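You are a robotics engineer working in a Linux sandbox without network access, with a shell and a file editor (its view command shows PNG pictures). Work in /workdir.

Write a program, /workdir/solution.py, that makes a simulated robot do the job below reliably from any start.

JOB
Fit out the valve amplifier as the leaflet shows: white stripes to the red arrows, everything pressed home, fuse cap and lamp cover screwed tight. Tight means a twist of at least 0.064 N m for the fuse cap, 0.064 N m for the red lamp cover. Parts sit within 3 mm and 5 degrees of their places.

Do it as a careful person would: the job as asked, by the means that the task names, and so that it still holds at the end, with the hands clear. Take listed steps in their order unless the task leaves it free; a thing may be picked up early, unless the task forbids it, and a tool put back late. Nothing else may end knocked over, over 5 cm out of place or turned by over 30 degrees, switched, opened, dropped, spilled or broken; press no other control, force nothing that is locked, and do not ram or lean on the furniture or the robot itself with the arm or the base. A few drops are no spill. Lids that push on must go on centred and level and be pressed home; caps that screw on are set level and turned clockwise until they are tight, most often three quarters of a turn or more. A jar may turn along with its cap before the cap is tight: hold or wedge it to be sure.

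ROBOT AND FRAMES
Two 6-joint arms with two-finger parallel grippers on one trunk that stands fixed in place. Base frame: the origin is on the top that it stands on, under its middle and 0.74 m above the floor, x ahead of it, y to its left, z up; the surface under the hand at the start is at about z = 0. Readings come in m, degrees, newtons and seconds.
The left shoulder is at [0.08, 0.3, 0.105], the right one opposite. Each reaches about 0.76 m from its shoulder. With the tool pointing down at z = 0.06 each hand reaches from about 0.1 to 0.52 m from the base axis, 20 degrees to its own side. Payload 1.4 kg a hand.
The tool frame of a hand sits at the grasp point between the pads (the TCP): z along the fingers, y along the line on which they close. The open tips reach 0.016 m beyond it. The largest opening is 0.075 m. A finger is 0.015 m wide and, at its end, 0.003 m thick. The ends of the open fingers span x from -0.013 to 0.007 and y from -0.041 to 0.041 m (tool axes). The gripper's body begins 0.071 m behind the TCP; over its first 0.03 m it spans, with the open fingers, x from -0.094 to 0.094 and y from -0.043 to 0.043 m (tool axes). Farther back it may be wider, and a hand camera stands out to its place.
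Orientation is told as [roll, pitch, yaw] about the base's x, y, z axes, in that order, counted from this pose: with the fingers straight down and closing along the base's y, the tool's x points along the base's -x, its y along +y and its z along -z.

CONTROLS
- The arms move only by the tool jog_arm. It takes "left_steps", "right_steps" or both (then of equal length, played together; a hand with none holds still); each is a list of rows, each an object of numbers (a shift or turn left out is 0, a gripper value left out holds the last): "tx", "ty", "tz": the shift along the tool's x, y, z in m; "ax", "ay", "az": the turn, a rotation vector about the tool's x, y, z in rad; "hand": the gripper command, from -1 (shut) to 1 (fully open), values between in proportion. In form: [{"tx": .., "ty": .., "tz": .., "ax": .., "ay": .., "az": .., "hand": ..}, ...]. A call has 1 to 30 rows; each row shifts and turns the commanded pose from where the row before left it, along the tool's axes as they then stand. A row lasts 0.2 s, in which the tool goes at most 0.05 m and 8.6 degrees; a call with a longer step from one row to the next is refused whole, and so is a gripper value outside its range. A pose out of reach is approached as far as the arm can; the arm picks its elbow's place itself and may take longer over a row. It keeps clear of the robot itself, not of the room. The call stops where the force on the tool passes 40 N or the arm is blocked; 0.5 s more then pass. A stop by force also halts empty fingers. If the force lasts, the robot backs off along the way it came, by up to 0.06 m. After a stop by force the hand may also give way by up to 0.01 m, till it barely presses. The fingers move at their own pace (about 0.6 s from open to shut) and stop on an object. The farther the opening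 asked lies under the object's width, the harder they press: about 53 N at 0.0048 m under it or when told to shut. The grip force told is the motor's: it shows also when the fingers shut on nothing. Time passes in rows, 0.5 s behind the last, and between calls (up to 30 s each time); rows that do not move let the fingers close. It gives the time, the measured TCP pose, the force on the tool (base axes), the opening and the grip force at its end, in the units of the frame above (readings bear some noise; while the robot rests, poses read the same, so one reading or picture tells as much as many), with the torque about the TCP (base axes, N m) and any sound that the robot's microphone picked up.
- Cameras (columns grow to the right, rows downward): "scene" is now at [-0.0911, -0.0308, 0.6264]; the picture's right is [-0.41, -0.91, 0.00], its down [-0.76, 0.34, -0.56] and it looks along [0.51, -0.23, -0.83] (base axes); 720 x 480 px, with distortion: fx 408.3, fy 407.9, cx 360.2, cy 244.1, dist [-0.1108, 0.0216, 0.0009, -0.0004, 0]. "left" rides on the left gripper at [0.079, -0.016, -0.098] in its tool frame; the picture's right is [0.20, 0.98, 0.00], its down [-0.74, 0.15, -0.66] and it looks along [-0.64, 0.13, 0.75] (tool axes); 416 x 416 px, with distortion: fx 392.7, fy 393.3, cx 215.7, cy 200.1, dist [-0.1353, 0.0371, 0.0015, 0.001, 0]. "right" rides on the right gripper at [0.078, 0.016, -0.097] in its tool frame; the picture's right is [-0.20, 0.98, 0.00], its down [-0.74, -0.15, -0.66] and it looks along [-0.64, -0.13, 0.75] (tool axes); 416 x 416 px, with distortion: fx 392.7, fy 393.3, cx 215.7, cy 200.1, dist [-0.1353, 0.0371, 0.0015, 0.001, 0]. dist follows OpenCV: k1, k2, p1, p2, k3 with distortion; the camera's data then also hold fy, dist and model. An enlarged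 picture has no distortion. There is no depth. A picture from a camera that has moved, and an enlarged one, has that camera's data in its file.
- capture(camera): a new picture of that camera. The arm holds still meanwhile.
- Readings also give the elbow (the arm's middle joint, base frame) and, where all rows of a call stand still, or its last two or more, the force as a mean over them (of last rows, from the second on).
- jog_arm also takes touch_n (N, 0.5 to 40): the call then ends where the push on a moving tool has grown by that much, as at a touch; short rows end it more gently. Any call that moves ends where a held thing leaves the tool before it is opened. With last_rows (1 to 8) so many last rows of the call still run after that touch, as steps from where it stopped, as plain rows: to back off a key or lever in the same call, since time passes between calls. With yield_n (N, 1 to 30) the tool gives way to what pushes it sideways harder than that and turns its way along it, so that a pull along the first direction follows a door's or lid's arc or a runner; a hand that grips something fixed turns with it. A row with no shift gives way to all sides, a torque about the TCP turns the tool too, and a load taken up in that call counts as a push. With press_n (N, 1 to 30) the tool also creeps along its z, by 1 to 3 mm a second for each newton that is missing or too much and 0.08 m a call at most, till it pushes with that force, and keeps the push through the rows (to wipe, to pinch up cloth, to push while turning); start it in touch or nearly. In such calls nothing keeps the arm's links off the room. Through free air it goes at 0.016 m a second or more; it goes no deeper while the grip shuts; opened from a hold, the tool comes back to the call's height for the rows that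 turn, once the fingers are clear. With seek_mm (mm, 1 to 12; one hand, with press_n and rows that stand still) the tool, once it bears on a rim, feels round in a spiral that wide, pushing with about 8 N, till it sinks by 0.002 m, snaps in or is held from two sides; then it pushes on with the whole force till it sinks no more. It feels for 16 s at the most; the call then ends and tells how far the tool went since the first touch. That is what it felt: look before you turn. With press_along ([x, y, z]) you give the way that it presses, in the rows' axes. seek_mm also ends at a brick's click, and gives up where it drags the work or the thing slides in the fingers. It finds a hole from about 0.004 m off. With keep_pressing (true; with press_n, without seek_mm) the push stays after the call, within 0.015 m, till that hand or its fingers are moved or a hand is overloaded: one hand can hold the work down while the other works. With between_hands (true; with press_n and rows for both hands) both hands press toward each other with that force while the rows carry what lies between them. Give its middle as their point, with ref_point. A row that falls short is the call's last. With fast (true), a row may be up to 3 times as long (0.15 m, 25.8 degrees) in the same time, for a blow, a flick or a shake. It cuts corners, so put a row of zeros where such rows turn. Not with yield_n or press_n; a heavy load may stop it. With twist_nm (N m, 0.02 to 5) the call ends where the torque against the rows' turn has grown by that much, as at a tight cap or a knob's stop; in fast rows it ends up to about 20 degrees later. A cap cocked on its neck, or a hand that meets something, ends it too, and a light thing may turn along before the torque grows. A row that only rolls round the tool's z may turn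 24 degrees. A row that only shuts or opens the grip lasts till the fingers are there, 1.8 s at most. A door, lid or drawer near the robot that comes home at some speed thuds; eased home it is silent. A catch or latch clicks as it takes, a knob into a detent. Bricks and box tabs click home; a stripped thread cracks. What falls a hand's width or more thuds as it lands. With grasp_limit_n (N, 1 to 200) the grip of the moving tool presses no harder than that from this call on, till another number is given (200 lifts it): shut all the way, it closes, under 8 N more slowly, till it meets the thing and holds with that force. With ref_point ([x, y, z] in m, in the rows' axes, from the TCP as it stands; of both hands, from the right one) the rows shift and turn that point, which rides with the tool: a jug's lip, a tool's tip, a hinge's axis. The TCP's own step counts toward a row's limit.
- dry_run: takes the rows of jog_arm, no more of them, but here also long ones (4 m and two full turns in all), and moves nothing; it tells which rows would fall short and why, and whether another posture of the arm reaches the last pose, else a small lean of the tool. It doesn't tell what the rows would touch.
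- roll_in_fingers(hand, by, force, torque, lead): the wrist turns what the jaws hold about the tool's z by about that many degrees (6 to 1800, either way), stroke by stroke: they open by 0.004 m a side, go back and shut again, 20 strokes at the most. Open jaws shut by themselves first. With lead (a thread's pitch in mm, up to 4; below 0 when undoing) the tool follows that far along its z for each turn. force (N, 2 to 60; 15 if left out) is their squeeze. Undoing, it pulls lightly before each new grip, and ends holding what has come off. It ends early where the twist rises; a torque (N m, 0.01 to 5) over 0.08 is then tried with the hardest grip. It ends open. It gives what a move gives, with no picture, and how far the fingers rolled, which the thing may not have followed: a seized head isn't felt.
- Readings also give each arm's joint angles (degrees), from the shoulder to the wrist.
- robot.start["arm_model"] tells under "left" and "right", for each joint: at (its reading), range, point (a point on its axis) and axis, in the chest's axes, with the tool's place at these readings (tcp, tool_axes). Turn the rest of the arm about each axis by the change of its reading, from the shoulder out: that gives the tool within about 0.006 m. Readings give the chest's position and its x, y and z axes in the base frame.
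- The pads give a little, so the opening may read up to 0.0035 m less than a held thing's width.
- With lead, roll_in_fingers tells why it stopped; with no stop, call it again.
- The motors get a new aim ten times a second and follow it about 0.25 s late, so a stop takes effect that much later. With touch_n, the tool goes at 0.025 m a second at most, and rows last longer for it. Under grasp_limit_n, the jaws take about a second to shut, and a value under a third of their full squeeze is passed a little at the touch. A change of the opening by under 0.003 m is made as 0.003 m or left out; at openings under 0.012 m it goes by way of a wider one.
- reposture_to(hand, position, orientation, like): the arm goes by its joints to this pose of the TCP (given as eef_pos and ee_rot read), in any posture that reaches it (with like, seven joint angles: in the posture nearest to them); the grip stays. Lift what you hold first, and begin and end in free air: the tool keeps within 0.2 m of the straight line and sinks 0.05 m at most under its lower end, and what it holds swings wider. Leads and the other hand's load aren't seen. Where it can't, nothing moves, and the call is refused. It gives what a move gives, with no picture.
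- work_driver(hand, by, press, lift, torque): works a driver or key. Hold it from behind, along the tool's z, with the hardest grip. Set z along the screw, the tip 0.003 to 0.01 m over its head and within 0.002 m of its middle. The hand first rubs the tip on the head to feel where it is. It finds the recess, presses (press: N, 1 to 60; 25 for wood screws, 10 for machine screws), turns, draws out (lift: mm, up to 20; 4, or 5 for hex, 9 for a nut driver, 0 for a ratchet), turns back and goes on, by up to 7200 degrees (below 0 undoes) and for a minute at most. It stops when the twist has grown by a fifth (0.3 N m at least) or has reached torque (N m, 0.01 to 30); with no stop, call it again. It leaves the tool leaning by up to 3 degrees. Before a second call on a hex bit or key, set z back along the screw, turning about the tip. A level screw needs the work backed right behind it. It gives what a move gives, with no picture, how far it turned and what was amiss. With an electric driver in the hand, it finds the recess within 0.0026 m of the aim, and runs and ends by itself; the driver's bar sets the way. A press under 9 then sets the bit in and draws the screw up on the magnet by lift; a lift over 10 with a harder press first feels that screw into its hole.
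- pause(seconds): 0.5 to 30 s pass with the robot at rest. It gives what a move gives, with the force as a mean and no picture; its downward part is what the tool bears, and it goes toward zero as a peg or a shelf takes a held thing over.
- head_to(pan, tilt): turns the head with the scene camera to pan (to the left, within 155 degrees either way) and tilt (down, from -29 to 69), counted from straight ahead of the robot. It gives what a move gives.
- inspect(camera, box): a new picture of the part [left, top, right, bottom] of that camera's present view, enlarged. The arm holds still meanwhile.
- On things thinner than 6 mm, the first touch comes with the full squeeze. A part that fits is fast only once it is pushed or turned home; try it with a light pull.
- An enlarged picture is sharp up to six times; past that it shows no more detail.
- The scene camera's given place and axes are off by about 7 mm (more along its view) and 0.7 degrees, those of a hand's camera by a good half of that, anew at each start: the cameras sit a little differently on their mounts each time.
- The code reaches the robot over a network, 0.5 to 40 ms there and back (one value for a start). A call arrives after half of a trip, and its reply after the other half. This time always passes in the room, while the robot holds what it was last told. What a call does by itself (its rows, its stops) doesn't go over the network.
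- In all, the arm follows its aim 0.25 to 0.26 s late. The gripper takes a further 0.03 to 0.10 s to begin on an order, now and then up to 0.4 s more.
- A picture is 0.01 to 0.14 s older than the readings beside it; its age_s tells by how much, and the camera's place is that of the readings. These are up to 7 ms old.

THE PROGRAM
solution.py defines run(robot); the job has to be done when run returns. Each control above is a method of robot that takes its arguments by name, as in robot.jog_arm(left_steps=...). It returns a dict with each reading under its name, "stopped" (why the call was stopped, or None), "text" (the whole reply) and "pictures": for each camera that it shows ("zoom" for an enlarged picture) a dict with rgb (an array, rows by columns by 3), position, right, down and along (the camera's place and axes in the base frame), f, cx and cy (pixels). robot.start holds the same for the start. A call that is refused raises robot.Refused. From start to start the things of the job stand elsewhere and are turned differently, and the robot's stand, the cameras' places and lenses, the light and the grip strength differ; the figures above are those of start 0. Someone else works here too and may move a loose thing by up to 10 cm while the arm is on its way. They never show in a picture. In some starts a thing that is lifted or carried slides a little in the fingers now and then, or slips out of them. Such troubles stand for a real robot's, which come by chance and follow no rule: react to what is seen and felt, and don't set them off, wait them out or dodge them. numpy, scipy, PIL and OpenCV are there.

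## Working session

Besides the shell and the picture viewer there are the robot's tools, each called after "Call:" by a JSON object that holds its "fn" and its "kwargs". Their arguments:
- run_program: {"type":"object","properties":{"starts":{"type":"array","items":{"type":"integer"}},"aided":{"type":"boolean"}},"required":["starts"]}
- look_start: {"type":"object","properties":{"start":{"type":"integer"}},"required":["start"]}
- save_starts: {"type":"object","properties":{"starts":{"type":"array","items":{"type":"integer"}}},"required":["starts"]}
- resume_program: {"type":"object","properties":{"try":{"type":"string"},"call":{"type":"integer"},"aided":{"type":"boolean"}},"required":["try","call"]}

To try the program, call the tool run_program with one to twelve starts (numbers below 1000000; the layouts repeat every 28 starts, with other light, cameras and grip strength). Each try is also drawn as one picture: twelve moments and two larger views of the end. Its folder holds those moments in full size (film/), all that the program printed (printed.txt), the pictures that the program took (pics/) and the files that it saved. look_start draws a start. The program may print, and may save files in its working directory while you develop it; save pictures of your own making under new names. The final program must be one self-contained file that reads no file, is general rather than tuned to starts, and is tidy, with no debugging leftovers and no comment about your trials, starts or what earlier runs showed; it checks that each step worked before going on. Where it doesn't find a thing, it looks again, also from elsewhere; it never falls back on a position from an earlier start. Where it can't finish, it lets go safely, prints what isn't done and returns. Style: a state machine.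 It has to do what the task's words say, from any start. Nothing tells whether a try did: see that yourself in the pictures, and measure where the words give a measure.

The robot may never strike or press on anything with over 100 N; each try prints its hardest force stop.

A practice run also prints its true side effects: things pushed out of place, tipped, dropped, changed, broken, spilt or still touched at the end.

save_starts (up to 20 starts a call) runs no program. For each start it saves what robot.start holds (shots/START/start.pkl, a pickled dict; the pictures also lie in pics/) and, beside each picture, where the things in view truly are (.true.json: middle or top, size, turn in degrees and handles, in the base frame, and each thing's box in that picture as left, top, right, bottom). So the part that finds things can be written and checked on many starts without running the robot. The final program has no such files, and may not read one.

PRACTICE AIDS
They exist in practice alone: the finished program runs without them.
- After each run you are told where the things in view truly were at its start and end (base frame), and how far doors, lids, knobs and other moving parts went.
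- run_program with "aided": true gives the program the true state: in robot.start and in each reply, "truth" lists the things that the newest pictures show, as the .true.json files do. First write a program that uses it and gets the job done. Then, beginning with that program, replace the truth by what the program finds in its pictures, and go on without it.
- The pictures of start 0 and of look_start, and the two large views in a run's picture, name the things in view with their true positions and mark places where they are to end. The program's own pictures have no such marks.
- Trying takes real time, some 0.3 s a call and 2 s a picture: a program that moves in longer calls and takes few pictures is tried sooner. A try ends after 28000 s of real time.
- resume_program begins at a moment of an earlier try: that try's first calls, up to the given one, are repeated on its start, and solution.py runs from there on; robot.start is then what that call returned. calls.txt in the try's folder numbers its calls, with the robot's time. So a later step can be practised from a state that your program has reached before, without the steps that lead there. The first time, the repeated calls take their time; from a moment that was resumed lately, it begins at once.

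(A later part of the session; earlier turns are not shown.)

View /workdir/runs/044_start97/film.png

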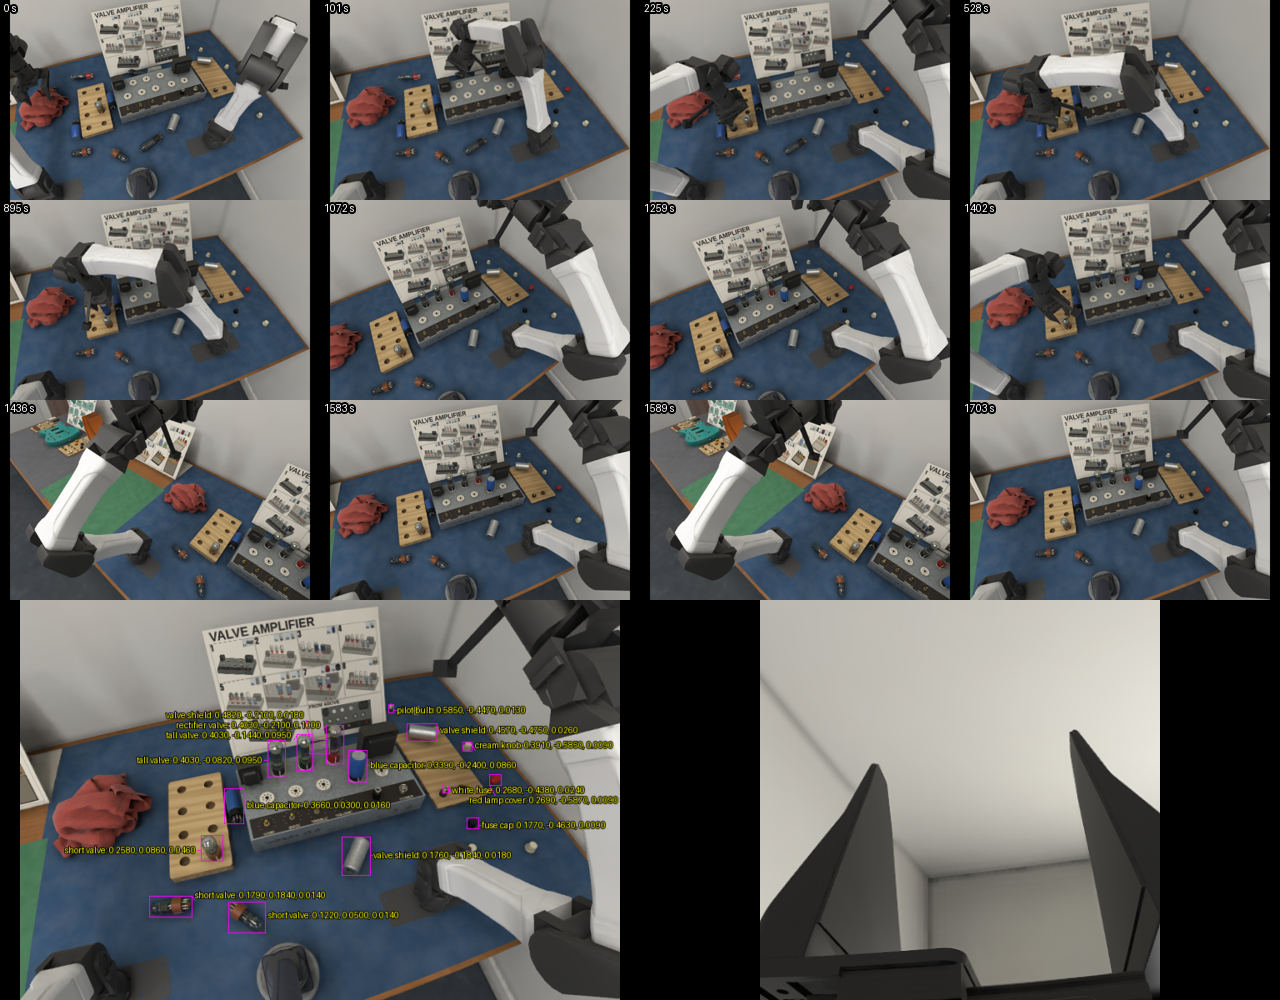

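```bash
cd /workdir; grep -n 'TROUBLE\|===' runs/044_start105/log.txt | cut -c1-150 | awk -F: '{split($2,a," "); if (a[1]>1000) print}' | head -90
```

```text
536:1016 choose cpu 0.9 === short valve at [-125.6  127.6   13.7] stands 0 may_seat 1 cost 5.1 left
549:1045 choose cpu 0.8 === short valve at [-140.7  425.7   14.1] stands 0 may_seat 1 cost 2.6 left
566:1076 choose cpu 0.7 === short valve at [-79.4 257.   46. ] stands 1 may_seat 1 cost 0.9 right
586:1106 choose cpu 2.7 === valve shield at [-165.6 -349.4   17.5] stands 0 may_seat 1 cost 2.3 right
598:1137 choose cpu 3.2 === valve shield at [-165.7  150.6   35. ] stands 1 may_seat 1 cost 0.5 right
622:1194 choose cpu 2.4 === valve shield at [-186.2 -416.6   17.7] stands 0 may_seat 1 cost 3.7 right
634:1224 choose cpu 2.0 === valve shield at [-165.7   50.6   17.5] stands 0 may_seat 1 cost 2.1 right
637:1228 TROUBLE in approach : no valve shield shows where it was expected
648:1274 choose cpu 2.1 === valve shield at [-178.2   41.9   18.6] stands 0 may_seat 1 cost 2.1 right
661:1299 choose cpu 2.2 === valve shield at [-165.7   50.6   35. ] stands 1 may_seat 1 cost 0.5 right
682:1352 TROUBLE in insert : the valve shield has loosened what is under it
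701:1387 choose cpu 2.3 === valve shield at [-165.7   50.6   35. ] stands 1 may_seat 1 cost 0.7 right
724:1447 TROUBLE in insert : the valve shield has loosened what is under it
739:1475 choose cpu 2.1 === valve shield at [-165.7  150.6   35. ] stands 1 may_seat 1 cost 0.8 right
760:1530 TROUBLE in insert : the valve shield has loosened what is under it
776:1561 TROUBLE in confirm : the stripe of the short valve is off the arrow
779:1561 choose cpu 0.9 === short valve at [-3.8 12.4 83. ] stands 1 may_seat 1 cost 1.0 right
803:1594 choose cpu 2.3 === valve shield at [ 169.4 -279.3   17.2] stands 0 may_seat 1 cost 3.9 right
817:1621 choose cpu 2.3 === valve shield at [-190.6 -399.4   17.5] stands 0 may_seat 1 cost 2.2 right
830:1650 choose cpu 2.4 === valve shield at [-165.7   50.6   35. ] stands 1 may_seat 1 cost 0.6 right
851:1712 TROUBLE in insert : the valve shield has loosened what is under it
867:1747 TROUBLE in press : the short valve does not snap home
870:1749 choose cpu 0.7 === short valve at [-2.2 73.8 83. ] stands 1 may_seat 1 cost 1.0 right
905:1802 choose cpu 2.4 === valve shield at [-165.7   50.6   35. ] stands 1 may_seat 1 cost 0.7 right
929:1870 TROUBLE in insert : the valve shield has loosened what is under it
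947:1908 TROUBLE in press : the short valve does not snap home
950:1910 choose cpu 0.9 === short valve at [-2.4 73.9 83. ] stands 1 may_seat 1 cost 1.6 left
969:1937 choose cpu 2.2 === valve shield at [-165.7   50.6   35. ] stands 1 may_seat 1 cost 0.7 right
971:1945 TROUBLE in approach : the valve shield does not show from above the hold
976:1949 choose cpu 2.2 === valve shield at [-165.7   50.6   35. ] stands 1 may_seat 1 cost 0.8 right
979:1954 TROUBLE in approach : no valve shield shows where it was expected
982:1954 choose cpu 2.2 === valve shield at [-165.7  150.6   35. ] stands 1 may_seat 1 cost 1.2 left
992:1974 TROUBLE in insert : the valve shield sits too differently in the fingers
999:1987 choose cpu 2.2 === valve shield at [-134.4  106.    18.7] stands 0 may_seat 1 cost 3.4 left
1011:2009 choose cpu 2.2 === valve shield at [-140.7  425.7   17.5] stands 0 may_seat 1 cost 2.0 left
1023:2031 choose cpu 2.3 === valve shield at [-165.7   25.6   35. ] stands 1 may_seat 1 cost 0.6 right
1044:2093 TROUBLE in insert : the valve shield has loosened what is under it
1061:2124 choose cpu 2.1 === valve shield at [-165.7   25.6   35. ] stands 1 may_seat 1 cost 0.7 right
1082:2186 TROUBLE in insert : the valve shield has loosened what is under it
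1101:2221 choose cpu 2.3 === valve shield at [-165.7   25.6   35. ] stands 1 may_seat 1 cost 0.8 right
1122:2282 TROUBLE in insert : the valve shield has loosened what is under it
1138:2318 TROUBLE in press : the short valve does not snap home
1143:2323 choose cpu 1.0 === short valve at [-2.4 11.8 83. ] stands 1 may_seat 1 cost 2.1 right
1166:2356 choose cpu 2.3 === valve shield at [-165.7   25.6   35. ] stands 1 may_seat 1 cost 1.2 left
1197:2434 choose cpu 1.2 === valve shield at [-165.7  200.6   35. ] stands 1 may_seat 1 cost 1.1 right
1217:2486 TROUBLE in insert : the valve shield has loosened what is under it
1232:2513 choose cpu 1.2 === valve shield at [-165.7  150.6   35. ] stands 1 may_seat 1 cost 2.3 right
1251:2567 TROUBLE in insert : the valve shield has loosened what is under it
1268:2594 choose cpu 1.1 === valve shield at [-215.7  225.6   35. ] stands 1 may_seat 1 cost 2.4 right
1289:2654 TROUBLE in insert : the valve shield has loosened what is under it
1306:2684 choose cpu 1.0 === valve shield at [-190.6 -399.4   35. ] stands 1 may_seat 1 cost 2.9 right
1308:2689 TROUBLE in approach : the valve shield does not show from above the hold
1313:2694 choose cpu 0.9 === valve shield at [-190.6 -399.4   35. ] stands 1 may_seat 1 cost 2.7 right
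1316:2698 TROUBLE in approach : no valve shield shows where it was expected
1319:2698 choose cpu 0.9 === valve shield at [-155.4 -323.3   18.1] stands 0 may_seat 1 cost 2.9 right
1331:2726 choose cpu 1.0 === valve shield at [-215.7  225.6   35. ] stands 1 may_seat 1 cost 0.7 right
1349:2775 TROUBLE in insert : the valve shield has loosened what is under it
1365:2803 choose cpu 1.2 === valve shield at [-165.7   50.6   35. ] stands 1 may_seat 1 cost 0.8 right
1367:2807 TROUBLE in approach : the valve shield does not show from above the hold
```

```bash
cd /workdir; ls; ls src; wc -l src/*.py; ls runs | tail -15
```

```text
bak
build.sh
dev
mont.py
pics
runs
shots
solution.py
src
start0
10_geometry.py
20_calibration.py
30_rig.py
40_space.py
50_parts.py
60_vision.py
65_edges.py
70_plan.py
80_eyes.py
85_hands.py
90_job.py
   210 src/10_geometry.py
   369 src/20_calibration.py
   248 src/30_rig.py
   249 src/40_space.py
   389 src/50_parts.py
   415 src/60_vision.py
   243 src/65_edges.py
   380 src/70_plan.py
   375 src/80_eyes.py
   337 src/85_hands.py
   361 src/90_job.py
  3576 total
042_start64
042_start66
043_start60
044_start100
044_start101
044_start103
044_start104
044_start105
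044_start107
044_start108
044_start109
044_start110
044_start111
044_start97
044_start98
```

```bash
cd /workdir; cat src/85_hands.py
```

```text
# ----------------------------------------------------------------------------
# Taking parts, putting them down and fitting them
# ----------------------------------------------------------------------------

SCREWING_SQUEEZE, TIGHT_TWIST, THREAD_ANGLE = 40.0, 0.17, 3.1 * 360 * DEG
LIGHT_PUSH, PUSHES_IN_HAND, PUSHES_ON_TOP = 2.0, (9, 18, 23), (18, 25, 30, 34)
TRIES_ASIDE = (0.0, 0.0, 0.6, -0.6, 0.0)


class Hands:
    """The work of the hand that holds a part."""

    def __init__(self, rig, bench, arms, eyes):
        self.rig, self.bench, self.arms, self.eyes = rig, bench, arms, eyes
        self.opening, self.width = FULL_OPENING, 0.0

    def settle_at(self, tool):
        """Glides to a pose; where the arm comes to rest too far off it, it draws back a little and comes again, better aimed."""
        rig, side, aside = self.rig, self.arms.side, 0 * UP
        lead, back = rig.lead_toward(side, tool), 0.008 * unit(rig.tool(side)[:3, 3] - tool[:3, 3])
        rig.glide(side, tool, 0.06, lead)
        for _ in range(3):
            miss = rig.tool(side)[:3, 3] - tool[:3, 3]
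            aside = np.clip(aside - miss / 2, -0.004, 0.004)
            joints = joints_for(side, shifted(tool, aside + np.outer((1, 1, 0.4, 0), back)))
            if np.linalg.norm(miss) < 0.002 or np.isnan(joints).any():
                return
            rig.jog(side, joints + np.outer((0, 0, 1, 1), lead))

    def ease_to(self, tool):
        self.rig.glide(self.arms.side, tool, 0.04, self.rig.lead_toward(self.arms.side, tool))

    def come_to(self, pick):
        """Brings the open hand from just short of a hold into it."""
        rig, side = self.rig, pick.side
        self.opening = pick.opening
        if abs(rig.aim[side] - pick.opening) > 0.002:
            rig.set_fingers(side, pick.opening)
        rig.glide(side, shifted(pick.tool, 0.7 * pick.way))
        self.settle_at(pick.tool)

    def take(self, part, pick):
        rig, arms, side = self.rig, self.arms, pick.side
        self.come_to(pick)
        rig.set_fingers(side, 0.0)
        grip, height = pinched(part.kind, inverse(rig.tool(side)) @ part.frame)
        self.width = rig.width(side)
        narrowest = 2 * part.kind.radius_at(height + np.array([-0.006, 0.006])).min() - 0.0037
        if not max(narrowest, 0.6 * part.kind.radius) < self.width < pick.opening - 0.003:
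            raise Mistaken(f"the fingers did not close on the {part.kind.name}")
        arms.held, arms.grip, part.handled, rig.heard = part, grip, True, ""

    def holds(self):
        return self.arms.held is not None and self.rig.width(self.arms.side) > 0.6 * self.width

    def make_sure_of_hold(self):
        if not self.holds():
            raise Trouble(f"the {self.arms.held.kind.name} has slipped out of the fingers")

    def foot(self):
        return apply(self.rig.tool(self.arms.side), self.arms.grip[:3, 3])

    def push(self, force):
        return self.rig.push(self.arms.side, self.arms.grip[:3, 3], force)

    def lift(self, straight):
        """Draws the part straight up by so much, or else takes the best way into the clear; it is let go if it is stuck."""
        rig, side, part, start = self.rig, self.arms.side, self.arms.held, self.foot()[2]
        tool = rig.tool(side)
        way = straight * UP if straight else way_off(rig.calibration, self.arms.router(side, self.width), tool, HOVER)[0]
        rig.glide(side, shifted(tool, way), 0.06)
        if self.foot()[2] < start + straight - 0.012 and self.push(-PUSHES_IN_HAND[-1]) < start + 0.006:
            self.arms.follow()
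            self.let_go()
            raise Stuck(f"the {part.kind.name} is stuck")
        self.arms.follow()
        self.make_sure_of_hold()
        part.seat = None

    def let_go(self):
        rig, arms, part = self.rig, self.arms, self.arms.held
        rig.ease(arms.side)
        rig.set_fingers(arms.side, self.opening)
        arms.held = None
        self.back_off(part)

    def back_off(self, part):
        rig, side = self.rig, self.arms.side
        tool = rig.tool(side)
        way, _ = way_from(rig.calibration, self.bench, part, side, self.opening, tool)
        rig.glide(side, shifted(tool, way))

    def put_back(self, pick):
        """Returns what the hand holds to where it was taken."""
        if np.linalg.norm(self.rig.tool(pick.side)[:3, 3] - pick.tool[:3, 3]) > 0.05:
            self.arms.travel(pick.side, joints_for(pick.side, shifted(pick.tool, pick.way)))
        self.ease_to(pick.tool)
        self.arms.follow()
        self.let_go()

    def lookouts(self, place, frame):
        """Tool poses from which to aim at a place: right over it, or first drawn back if the part would hide it."""
        arms, calibration = self.arms, self.rig.calibration
        over = shifted(frame, place.lift * UP) @ inverse(arms.grip)
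        if isinstance(place, (Hole, Seat)) and over[2, 0] > 0.45:
            tools = shifted(over, np.array([[0.0], [0.02]]) * UP - (0.026 + arms.held.kind.radius) * unit(over[:3, 0] * (1, 1, 0)))
            yield from tools[room_for(calibration, arms.router(arms.side, self.width), tools) > 0.005][:1]
        yield over

    def aim(self, place, frame, level=None):
        """Looks at the held part and its place; returns the pose in which it is to end there."""
        bench, part, foot = self.bench, self.arms.held, frame[:3, 3]
        self.make_sure_of_hold()
        if isinstance(place, Rest):
            sight = self.eyes.look_in_hand(level=level)
            if isinstance(place, Hole):
                self.eyes.find_rack(sight, 0.002 if level is None else 0.004)
                self.arms.follow()
                foot = bench.hole_near(foot)
        else:
            post = np.array([*foot[:2], DECK_Z])
            sight = self.eyes.look_in_hand(post + 0.01 * np.vstack([circle(4), 2.5 * UP]), level)
            if place.holder:
                foot = foot + self.eyes.find_holder(sight, place.holder, post) - post
        keyed = isinstance(place, Seat) and part.kind.stripe
        return along_axis(frame[:3, 2], foot, (frame if keyed else part.frame)[:3, 0])

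    def line_up(self, place, frame):
        """Moves the part until it shows right over its place; returns the pose in which it is to end."""
        rig, arms = self.rig, self.arms
        for _ in range(3):
            frame = self.aim(place, frame)
            column = shifted(frame @ inverse(arms.grip), np.linspace(place.lift, 0, 4)[:, None] * UP)
            step = step_between(rig.tool(arms.side), column[0])
            room = room_for(rig.calibration, empty_hand(arms.side, self.width, self.bench.obstacles([arms.held])), column)
            if room.min() < -0.0015 or np.linalg.norm(step[3:]) > 30 * DEG:
                raise Trouble(f"the {arms.held.kind.name} sits too differently in the fingers")
            if np.linalg.norm(step[:3]) < 0.005 and np.linalg.norm(step[3:]) < 5 * DEG:
                break
            rig.glide(arms.side, column[0], lead=rig.lead_toward(arms.side, column[0]))
        return frame

    def tool_at(self, frame, height):
        """The tool's pose with the part over its own, and its foot so high."""
        return shifted(frame, (height - frame[2, 3]) * UP) @ inverse(self.arms.grip)

    def lower_in(self, place, frame, slack):
        """Lowers the part past each ledge from a hover just over it, stirring it where it is held up; returns whether it is down.

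        What goes over something is always stirred on the last ledge, as that is too low to be told by the height alone.
        The heights that count as past a ledge are raised by the slack.
        """
        rig, arms = self.rig, self.arms
        for ledge, floor in zip(place.ledges, [*np.add(place.ledges[1:], 0.004), frame[2, 3]]):
            descent = Descent(rig, arms.side, arms.grip[:3, 3], self.tool_at(frame, ledge + 0.004))
            descent.hover_at(descent.target, place.play / 2)
            height, past = descent.feel_down(ledge, floor), np.clip(floor + 0.002, ledge - 0.005, ledge - 0.002) + slack
            for anyway in (ledge == place.ledges[-1] < place.rim, False):
                if (anyway or height > past) and not rig.latches():
                    height = self.stir(frame, height, 0.001 + 3 * place.play)
            if height > past or rig.latches():
                return rig.latches() != 0
        return True

    def stir(self, frame, height, radius):
        """Draws the foot to and fro through its place in ever new directions, under a light push; returns how high it then is."""
        side, foot, middle = self.arms.side, self.arms.grip[:3, 3], self.tool_at(frame, height)
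        ways = np.repeat(circle(16)[7 * np.arange(9) % 16], 3, axis=0) * np.resize([0.4, 1, 1], 27)[:, None]
        self.rig.jog(side, [bent(side, joints_for(side, shifted(middle, radius * way)), foot, LIGHT_PUSH * (0.5 * way - 1.5 * UP))
                            for way in [*ways, 0 * UP]])
        return self.push(4 * LIGHT_PUSH)

    def slanted(self, place, frame, way, tilt, along, height):
        """The tool's pose with the part leaning by a share of the slant, and its foot so far along a way and so high."""
        turn = Rotation.from_rotvec(tilt * np.copysign(place.slant, place.slide) * np.cross(UP, way)).as_matrix()
        return pose(turn @ frame[:3, :3], np.append(frame[:2, 3], height) + along * way) @ inverse(self.arms.grip)

    def slides(self, place, frame):
        """The ways along which the arm has room to slide the part in; best are those in the arm's own plane."""
        arms, reach = self.arms, abs(place.slide)
        across = link_frames(arms.side, joints_for(arms.side, self.tool_at(frame, place.rim)))[0][:3, 1]
        router = empty_hand(arms.side, self.width, self.bench.obstacles([arms.held]))
        for line in (np.cross(UP, across), across) if reach else ():
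            ways = [way for way in (line, -line) if room_for(self.rig.calibration, router, np.array(
                [self.slanted(place, frame, way, 1, along, place.rim + up) for along, up in ((-reach, 0.015), (reach / 2, -0.003))])).min() > 0.002]
            if ways:
                return ways
        return []

    def slide_in(self, place, frame, way):
        """Draws the leaning part over the rim until its edge catches in the hole, and rights it; returns whether it is in."""
        rig, side, foot, reach = self.rig, self.arms.side, self.arms.grip[:3, 3], abs(place.slide)

        def posture(tilt, along, height, force=0 * UP):
            return bent(side, joints_for(side, self.slanted(place, frame, way, tilt, along * reach, height)), foot, force)

        top = place.rim + 0.003 + 1.5 * reach * np.sin(place.slant)
        rig.jog(side, [posture(0, 0, top + 0.003), posture(0.5, -0.5, top + 0.005)])
        descent = Descent(rig, side, foot, self.slanted(place, frame, way, 1, -reach, top))
        descent.hover_at(descent.target, reach / 3)
        rig.jog(side, descent.lead + [posture(1, -1, (top + place.rim) / 2), posture(1, -1, place.rim - 0.001),
                                      posture(1, -1, place.rim - 0.001, -LIGHT_PUSH / 2 * UP)])
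        touch = min(self.foot()[2], place.rim + 0.002) - 0.001
        drawing = [posture(1, 1.4 * share - 1, touch, LIGHT_PUSH * (share * way - UP)) for share in (0.25, 0.5, 0.75, 1)]
        righting = [posture(tilt, 0.4, touch - 0.002 * (1 - tilt), LIGHT_PUSH * (way - UP)) for tilt in (0.8, 0.6, 0.4, 0.2, 0, 0)]
        rig.jog(side, descent.lead * (1, 0, 0, 0, 1, 1) + (drawing + righting))
        height, entered = self.push(2 * LIGHT_PUSH), max(touch - 0.0028, place.rim - 0.005)
        if height > entered and np.linalg.norm((self.foot() - frame[:3, 3])[:2]) < 0.004:
            height = self.push(3 * LIGHT_PUSH)
            if height > entered and place.slide < 0:
                height = self.stir(frame, height, 0.003)
        if height > entered:
            return False
        rig.glide(side, shifted(rig.tool(side), min(frame[2, 3] - height - 0.001, -0.002) * UP), 0.025)
        down, offset = max(touch - 0.0055, frame[2, 3] + 0.003), self.foot() - frame[:3, 3]
        return self.foot()[2] < down or self.stir(shifted(frame, offset), self.foot()[2], 0.002) < down

    def touch_rim(self, place, frame):
        """Sets the part down on the rim beside the hole, to learn how high its foot is; returns whether it has met the rim."""
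        rig, side = self.rig, self.arms.side
        beside_hole = shifted(frame, 2 * place.slide * unit(rig.tool(side)[:3, 1] * (1, 1, 0)))
        descent = Descent(rig, side, self.arms.grip[:3, 3], self.tool_at(beside_hole, place.rim + 0.008))
        descent.hover_at(descent.target, 0.001)
        return descent.feel_down(place.rim, place.rim - 0.011) > place.rim - 0.008

    def feed_in(self, place, frame):
        """Gets the part into its place in light touches, with a new look after each miss; returns its pose there."""
        self.rig.heard = ""
        for attempt, aside in enumerate(TRIES_ASIDE):
            ways = self.slides(place, frame)
            if ways:
                way = ways[attempt % len(ways)]
                is_down = self.slide_in(place, shifted(frame, aside * place.slide * np.cross(UP, ways[0])), way)
            else:
                is_down = self.lower_in(place, frame, 0.0007 * attempt * (self.arms.held.kind in SCREWED))
            if is_down and (isinstance(place, Hole) or np.linalg.norm((self.foot() - frame[:3, 3])[:2]) < 0.007):
                return frame
            level = next((ledge for ledge in place.ledges if abs(min(self.foot()[2], place.rim) - ledge) < 0.004), None)
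            if level is None and ways:
                self.lift(place.rim + 0.012 - self.foot()[2])
                level = place.rim if self.touch_rim(place, frame) else None
            if level is None:
                self.lift(place.rim + 0.012 - self.foot()[2])
            frame = self.aim(place, frame, level)
        raise Trouble(f"the {self.arms.held.kind.name} does not go in")

    def put_down(self, rest, frame):
        arms, part = self.arms, self.arms.held
        if isinstance(rest, Hole):
            frame = self.feed_in(rest, self.line_up(rest, frame))
        else:
            try:
                frame = self.line_up(rest, frame)
            except Mistaken:
                part.handled = part.oriented = False
            self.ease_to(shifted(frame, -0.0015 * UP) @ inverse(arms.grip))
        self.make_sure_of_hold()
        arms.follow()
        part.move_to(frame[:3, 3], frame[:3, 2])
        part.examined = part.handled and frame[2, 2] > 0.99
        self.let_go()

    def press_home(self, seat):
        """Pushes the part till it snaps in, as hard as fingers and wrist allow; or lightly to its level, if it does not snap."""
        rig, arms = self.rig, self.arms
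        if seat.snaps:
            for force in np.unique(np.minimum(PUSHES_IN_HAND, rig.most_push(arms.side, arms.grip[:3, 3]))):
                if not rig.latches():
                    self.push(force)
            if rig.popped():
                raise Trouble(f"the {seat.kind.name} has loosened what is under it")
        elif not any(self.foot()[2] < seat.level + 0.002 or self.push(force) < seat.level + 0.003 for force in (5, 10)):
            raise Trouble(f"the {seat.kind.name} does not go home")

    def insert(self, seat, frame):
        part = self.arms.held
        frame = self.line_up(seat, frame)
        if part.kind.stripe and not part.stripe_seen:
            raise Trouble(f"the stripe of the {part.kind.name} does not show")
        frame = self.feed_in(seat, frame)
        part.seat = seat
        self.press_home(seat)
        part.frame = frame
        self.let_go()
        part.frame = shifted(frame, -seat.drop * UP)

    def press_on_top(self, part, pick):
        """Pushes a part that is in its seat with the fingertips, ever harder, till it snaps."""
        rig, side, tips = self.rig, pick.side, TIP_Z * UP
        rig.heard, self.opening, above = "", pick.opening, shifted(pick.tool, 0.006 * UP)
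        rig.glide(side, shifted(above, 0.007 * UP))
        descent = Descent(rig, side, tips, above)
        descent.hover_at(above, 0.001)
        descent.sink(0.009)
        is_there = rig.push(side, tips, 9) > part.point(part.kind.length)[2] - 0.007
        for force in PUSHES_ON_TOP:
            if is_there and rig.latches() < 1:
                rig.push(side, tips, force)
        rig.ease(side)
        rig.glide(side, shifted(rig.tool(side), 0.008 * UP))
        self.back_off(part)
        if not is_there:
            raise Mistaken(f"no {part.kind.name} is under the fingertips")

    def twist_after(self, side, postures):
        """Turns what the fingers hold; returns the torque that this takes, which is endless where they skid round it."""
        try:
            self.rig.jog(side, postures, fast=True)
        except Trouble:
            if "left the tool" in str(self.rig.reply["stopped"]):
                return np.inf
            raise
        return self.rig.twist(side)

    def screw_tight(self, part, pick, arc):
        """Turns a cap clockwise in strokes along an arc of tool poses, till its thread is used up and it is tight twice running.

        The twist that counts as tight is the one asked for and the friction of the wrist on top. Returns whether it came to that.
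        """
        rig, side = self.rig, pick.side
        ahead, back = joints_for(side, shifted(arc, -0.003 * UP)), joints_for(side, arc)
        self.come_to(pick)
        turned, twists, stretches = 0.0, [], np.array_split(np.arange(len(arc))[::-2][::-1], 1 + len(arc) // 12)
        while turned < 2 * THREAD_ANGLE:
            rig.set_fingers(side, 0.0, SCREWING_SQUEEZE)
            if rig.width(side) < 0.0135:
                raise Mistaken(f"no {part.kind.name} is between the fingers")
            twists.append(max([self.twist_after(side, ahead[rows]) for rows in stretches]))
            turned += (len(arc) - 1) * ARC_STEP
            rig.set_fingers(side, pick.opening)
            if turned > THREAD_ANGLE and min(twists[-2:]) > TIGHT_TWIST:
                self.back_off(part)
                return True
            rig.jog(side, np.concatenate([back[::-3], back[[0, 0]]]), fast=True)
        return False
```

```bash
cd /workdir; cat src/90_job.py
```

```text
# ----------------------------------------------------------------------------
# The job
# ----------------------------------------------------------------------------

MOST_SETBACKS, MOST_SETBACKS_OF_SEAT, MOST_LEGS, MOST_SECONDS = 60, 24, 110, 4200
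MOST_STRIPE_ERROR = 4 * DEG


class State(enum.Enum):
    """Each state is worked by the job's method of that name, which returns the next state."""

    PREPARE = "prepare"
    CHECK_CHASSIS = "check_chassis"
    SURVEY = "survey"
    SEARCH = "search"
    CHOOSE = "choose"
    APPROACH = "approach"
    GRASP = "grasp"
    CARRY = "carry"
    SET_DOWN = "set_down"
    INSERT = "insert"
    CONFIRM = "confirm"
    LOOK_AGAIN = "look_again"
    PRESS = "press"
    SCREW = "screw"
    RECOVER = "recover"
    FINISH = "finish"
    DONE = "done"


class Job:
    def __init__(self, robot):
        self.rig, self.seats = Rig(robot), leaflet_seats()
        self.bench = self.arms = self.eyes = self.hands = None
        self.seat = self.part = self.plan = self.pick = self.place = self.frame = self.goal = None
        self.may_seat = self.calibrated = False
        self.failed_in = self.trouble = self.lost = None
        self.setbacks = self.setbacks_when_checked = self.legs = self.rack_tries = self.seat_tries = 0

    def run(self):
        state = State.PREPARE
        while state is not State.DONE:
            try:
                state = getattr(self, state.value)()
            except Trouble as trouble:
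                print(f"{state.value}: {trouble}")
                self.setbacks, self.trouble = self.setbacks + 1, trouble
                if state is not State.RECOVER:
                    self.failed_in = state
                state = State.RECOVER if self.setbacks < MOST_SETBACKS else State.FINISH

    def future_solids(self, seats):
        return [solid for seat in seats if not seat.done for solid in Part(seat.kind, seat.frame(self.bench.chassis)).solids()]

    def plan_for(self, part, seat):
        return Plan(self.rig.calibration, self.bench, part, [seat], self.future_solids(self.seats))

    # Getting to know the bench

    def prepare(self):
        rig = self.rig
        place = find_chassis(rig.lenses["scene"])
        for y in (0.0, -0.3, 0.3):
            place = place or find_chassis(rig.turn_head(np.array([0.35, y, 0.0])))
        if place is None:
            print("The chassis is nowhere to be seen.")
            return State.FINISH
        rig.calibration.place_chassis(*place)
        self.bench = Bench(rig.calibration.chassis)
        self.arms = Arms(rig, self.bench)
        self.eyes = Eyes(rig, self.bench, self.arms)
        self.hands = Hands(rig, self.bench, self.arms, self.eyes)
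        self.arms.park_both()
        self.eyes.calibrate()
        self.calibrated = True
        return State.SURVEY

    def check_chassis(self):
        self.setbacks_when_checked = self.setbacks
        self.arms.park_both()
        self.eyes.check_chassis()
        return State.CHOOSE

    def survey(self):
        self.check_chassis()
        self.eyes.survey()
        return State.SEARCH

    def search(self):
        """Looks for missing parts. One that was lost at its seat and shows nowhere may be cocked there, and will be felt for."""
        if any(self.bench.missing(seat.kind) for seat in self.seats if not seat.done) and self.eyes.search():
            return State.SEARCH
        lost = self.lost
        if lost and self.bench.missing(lost.kind) and not self.bench.part_in(lost.seat):
            self.bench.parts.append(lost)
            lost.seat.redone, self.lost = True, None
        return State.CHOOSE

    # Choosing what to do next

    def choose(self):
        open_seats = [seat for seat in self.seats if not seat.done]
        due = [seat for seat in open_seats if seat.step == open_seats[0].step and seat.setbacks < MOST_SETBACKS_OF_SEAT]
        if not due or self.legs > MOST_LEGS or self.rig.reply["clock"] > MOST_SECONDS:
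            return State.FINISH
        if self.setbacks >= self.setbacks_when_checked + 2:
            return State.CHECK_CHASSIS
        self.seat = min(due, key=lambda seat: (self.bench.part_in(seat) is None, seat.setbacks // 2))
        self.part = self.bench.part_in(self.seat)
        if self.part and self.part.fitted:
            return State.PRESS if self.seat.snaps else State.SCREW
        for part in self.bench.loose():
            if part.sure and not part.safe and self.gets_shut_in(part) and self.move_aside(part):
                return State.APPROACH
        parts = [self.part] if self.part else [part for part in self.bench.loose(self.seat.kind) if not part.seat]
        choices = []
        for part in parts:
            plan = self.plan_for(part, self.seat)
            pick = plan.pick(True, self.rig)
            if pick and pick.cost < HOPELESS:
                choices.append((pick.cost + part.setbacks + 5 * (not part.sure), plan, pick))
        sure = [part for part in parts if part.sure]
        if not sure and not choices or all(part.suspect for part in sure) and self.seat.setbacks >= self.seat.survey_due:
            self.seat.setbacks += 3
            self.seat.survey_due = self.seat.setbacks + 3
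            return State.SURVEY
        if choices:
            _, self.plan, self.pick = min(choices, key=lambda choice: choice[0])
            self.part, self.may_seat = self.plan.part, True
            return State.APPROACH
        for thing in (self.seat, *parts):
            thing.setbacks += 1
        near = [(min(np.linalg.norm(other.middle - part.middle) for part in parts), other) for other in self.bench.loose()]
        for distance, other in sorted(near, key=lambda entry: entry[0]):
            if 0 < distance < 0.12 and self.move_aside(other):
                return State.APPROACH
        return State.CHOOSE

    def gets_shut_in(self, part):
        """Whether the parts that are fitted before this one would leave no good hold on it; it is asked only once."""
        own = [seat for seat in self.seats if seat.kind is part.kind and not seat.done]
        part.safe = True
        if not own:
            return False
        before = self.future_solids([seat for seat in self.seats if seat.step <= own[0].step and own != [seat]])
        if gaps(before, part.middle[None] + 0.05 * UP, 0.09, floor=False) > 0.05:
            return False
        ways = Reaches(self.rig.calibration, self.bench.obstacles([part]) + before, part, [rest_of(part)[0]], grasps_of(part.kind), 0.3)
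        return ways.cost.min(initial=np.inf) > 1.1

    def move_aside(self, part):
        """Plans to bring a part to a good rest before its turn; returns whether that can be done."""
        self.plan = self.plan_for(part, min((seat for seat in self.seats if seat.kind is part.kind), key=lambda seat: seat.done))
        self.part, self.may_seat = part, False
        self.pick = self.plan.pick(False, self.rig)
        return self.pick is not None and self.pick.cost < HOPELESS

    # One leg of a part's way

    def approach(self):
        """Looks at the part from just short of the hold, until the best hold is the one that the hand is at, or the part stays put."""
        rig, arms, part = self.rig, self.arms, self.part
        self.legs += 1
        for looks in range(1, 8):
            pick, before = self.pick, part.frame
            self.goal = pick.side, joints_for(pick.side, pick.tool)
            hovers = part.examined and (part.oriented or part.kind is not SHIELD)
            if not hovers:
                self.eyes.examine(part)
                part.setbacks += part.kind is SHIELD and not part.oriented
            else:
                arms.travel(pick.side, joints_for(pick.side, shifted(pick.tool, pick.way)), pick.opening)
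                self.eyes.check(part)
            self.pick = self.plan.pick(self.may_seat, rig, max(looks - 1, 1))
            if hovers and self.pick and self.pick.side == pick.side:
                step = step_between(rig.tool(pick.side), shifted(self.pick.tool, self.pick.way))
                if np.linalg.norm(step[:3]) < 0.02 and np.linalg.norm(step[3:]) < 20 * DEG:
                    return State.GRASP
            height = pinched(part.kind, inverse(pick.tool) @ before)[1]
            shift = part.point(height) - apply(before, height * UP)
            if hovers and (looks > 3 or not self.pick) and np.linalg.norm(shift) < 0.004:
                self.pick, pick.tool = pick, shifted(pick.tool, shift)
                return State.GRASP
            if not self.pick:
                raise Trouble(f"there is no hold on the {part.kind.name}")
        raise Trouble(f"no hold on the {part.kind.name} stays good")

    def grasp(self):
        """Takes the part; unless it then shows in a good hold, it will only be laid down again."""
        kind, self.rack_tries, self.seat_tries = self.part.kind, 0, 0
        self.hands.take(self.part, self.pick)
        self.hands.lift(self.part.depth)
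        self.eyes.look_in_hand()
        if kind.length < 0.05 or kind.from_ends(pinched(kind, self.arms.grip)[1]) > 0.006:
            self.rack_tries, self.seat_tries = 2, (2 * self.part.stripe_seen if kind.stripe else 3) * self.may_seat
        return State.CARRY

    def carry(self):
        arms = self.arms
        puts = self.plan.puts(arms.side, self.pick.opening, arms.grip, self.seat_tries > 0, self.rack_tries > 0)
        for self.place, self.frame in itertools.islice(puts, 12):
            self.goal = arms.side, joints_for(arms.side, self.frame @ inverse(arms.grip))
            for tool in self.hands.lookouts(self.place, self.frame):
                if arms.can_reach(joints_for(arms.side, tool)):
                    if isinstance(self.place, Hole):
                        self.eyes.look_at_rack(self.goal[1])
                        self.hands.make_sure_of_hold()
                    arms.travel(arms.side, joints_for(arms.side, tool))
                    return State.SET_DOWN if isinstance(self.place, Rest) else State.INSERT
        self.hands.put_back(self.pick)
        raise Trouble(f"there is no place for the {self.part.kind.name} as it was held")

    def set_down(self):
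        self.hands.put_down(self.place, self.frame)
        return State.CHOOSE

    def insert(self):
        self.hands.insert(self.seat, self.frame)
        return State.CONFIRM

    # Making a part fast in its seat

    def confirm(self):
        """Sees whether the part sits as it should. One that is still to be pressed home will also be felt for."""
        self.goal, seen = None, self.eyes.find_seated(self.part)
        return self.accept(seen) if seen or self.seat.snaps or self.seat.redone else State.LOOK_AGAIN

    def look_again(self):
        self.eyes.view(self.part)
        seen = self.eyes.find_seated(self.part)
        if seen is None and not self.seat.redone:
            raise Mistaken(f"the {self.part.kind.name} does not show in its seat")
        return self.accept(seen)

    def accept(self, seen):
        """Leaves the part in its seat, unless it shows cocked or with its stripe off the arrow."""
        part, seat = self.part, self.seat
        if seen and seen.is_tipped and self.rig.latches() < 1 and seat.setbacks < MOST_SETBACKS_OF_SEAT / 3:
            part.frame, part.fitted = seen.frame, False
            raise Trouble(f"the {part.kind.name} sits cocked")
        if seen and seen.stripe_seen and not seat.redone:
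            if abs(heading((inverse(seat.frame(self.bench.chassis)) @ seen.frame)[:3, 0])) > MOST_STRIPE_ERROR:
                part.frame, part.fitted, seat.redone = along_axis(UP, part.frame[:3, 3], seen.frame[:3, 0]), False, True
                raise Trouble(f"the stripe of the {part.kind.name} is off the arrow")
        part.fitted, seat.done = True, self.rig.latches() > 0 if seat.snaps else part.kind not in SCREWED
        return State.CHOOSE

    def hover_at(self, pick):
        """Brings the hand to just short of a hold on the seated part; returns how far that shows from where it was expected."""
        part = self.part
        if pick is None:
            raise Trouble(f"there is no room to make the {part.kind.name} fast")
        part.shunned.append((pick.side, joints_for(pick.side, pick.tool)))
        self.arms.travel(pick.side, joints_for(pick.side, shifted(pick.tool, pick.way)), pick.opening)
        seen = self.eyes.find_seated(part)
        shift = (seen.middle - part.middle) * (1, 1, 0) if seen and not seen.is_tipped else 0 * UP
        pick.tool = shifted(pick.tool, shift)
        return shift

    def press(self):
        pick = pressing_hold(self.rig.calibration, self.bench, self.part)
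        self.hover_at(pick)
        self.hands.press_on_top(self.part, pick)
        if self.rig.latches() < 1:
            self.part.fitted = False
            raise Trouble(f"the {self.part.kind.name} does not snap home")
        return State.CONFIRM

    def screw(self):
        pick, arc = turning_hold(self.rig.calibration, self.bench, self.part)
        shift = self.hover_at(pick)
        if not self.hands.screw_tight(self.part, pick, shifted(arc, shift)):
            self.part.fitted = False
            raise Trouble(f"the {self.part.kind.name} does not get tight")
        self.seat.done = True
        return State.CHOOSE

    # When something has not worked

    def recover(self):
        hands, part, failed_in = self.hands, self.part, self.failed_in
        if isinstance(self.trouble, Astray):
            self.arms.get_clear(self.arms.side)
        for side in SIDES:
            self.rig.relax(side)
        if not self.calibrated:
            return State.PREPARE if self.setbacks < 3 else State.FINISH
        if failed_in in (State.CHECK_CHASSIS, State.SURVEY, State.SEARCH, State.CHOOSE):
            return State.CHOOSE
        if self.goal:
            part.shunned.append(self.goal)
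        part.setbacks += 1
        self.seat.setbacks += self.may_seat or part.seat is self.seat
        self.goal, self.failed_in = None, State.CARRY if hands.holds() else State.CHOOSE
        if hands.holds():
            return self.carry_on(failed_in)
        state = self.account_for(part, failed_in)
        if failed_in not in (State.APPROACH, State.CONFIRM, State.LOOK_AGAIN):
            self.rig.set_fingers(self.arms.side, max(hands.opening, self.rig.width(self.arms.side)))
            hands.back_off(part)
        return state

    def account_for(self, part, failed_in):
        """Settles what has become of the part, which is not in the hand after a setback; returns the next state."""
        seat, slipped = self.seat, self.arms.held is not None
        stuck, missed = isinstance(self.trouble, Stuck), isinstance(self.trouble, Mistaken) and part.seat is seat
        if slipped:
            self.arms.follow()
            self.arms.held = None
        home = shifted(seat.frame(self.bench.chassis), -seat.drop * UP)
        at_seat = part.kind is seat.kind and np.linalg.norm((part.frame - home)[:2, 3]) < 0.01
        state = State.SEARCH
        if stuck and at_seat and failed_in is State.GRASP:
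            part.fitted, seat.done = True, part.kind not in SCREWED
        elif at_seat and (slipped or stuck or missed and part.fitted):
            part.seat, part.frame, part.fitted, state = seat, home, False, State.LOOK_AGAIN
        elif (slipped and not part.in_rack or missed) and part in self.bench.parts:
            self.eyes.give_up(part)
            self.lost = part if failed_in is State.LOOK_AGAIN else self.lost
        part.examined = part.seat is not None
        return state

    def carry_on(self, failed_in):
        """Takes the held part off the place where it has failed, to try there anew or somewhere else; or it is put back."""
        if failed_in is State.GRASP:
            mistaken = isinstance(self.trouble, Mistaken)
            if mistaken:
                self.part.handled = self.part.oriented = False
            if not (self.part.setbacks > 1 if mistaken else isinstance(self.trouble, Astray)):
                self.part.examined = False
                self.hands.put_back(self.pick)
                return State.SEARCH
        if failed_in in (State.SET_DOWN, State.INSERT):
            self.rack_tries -= failed_in is State.SET_DOWN
            self.seat_tries -= failed_in is State.INSERT
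            self.hands.lift(max(self.frame[2, 3] + self.place.lift - self.hands.foot()[2], 0.002))
            if failed_in is State.INSERT and self.part.kind is SHIELD and self.rig.popped():
                self.rig.heard, self.seat_tries, self.seat.play = "", 0, 0.7 * self.seat.play
                next(seat for seat in self.seats if seat.place == self.seat.place).done = False
        return State.CARRY

    def finish(self):
        try:
            if self.hands and self.hands.holds():
                self.seat_tries = self.rack_tries = 0
                self.carry()
                self.set_down()
            if self.arms:
                self.arms.park_both()
        except Trouble as trouble:
            print(f"finish: {trouble}")
        for seat in self.seats:
            if not seat.done:
                print(f"Not done: step {seat.step}, a {seat.kind.name}.")
        return State.DONE


def run(robot):
    Job(robot).run()
```

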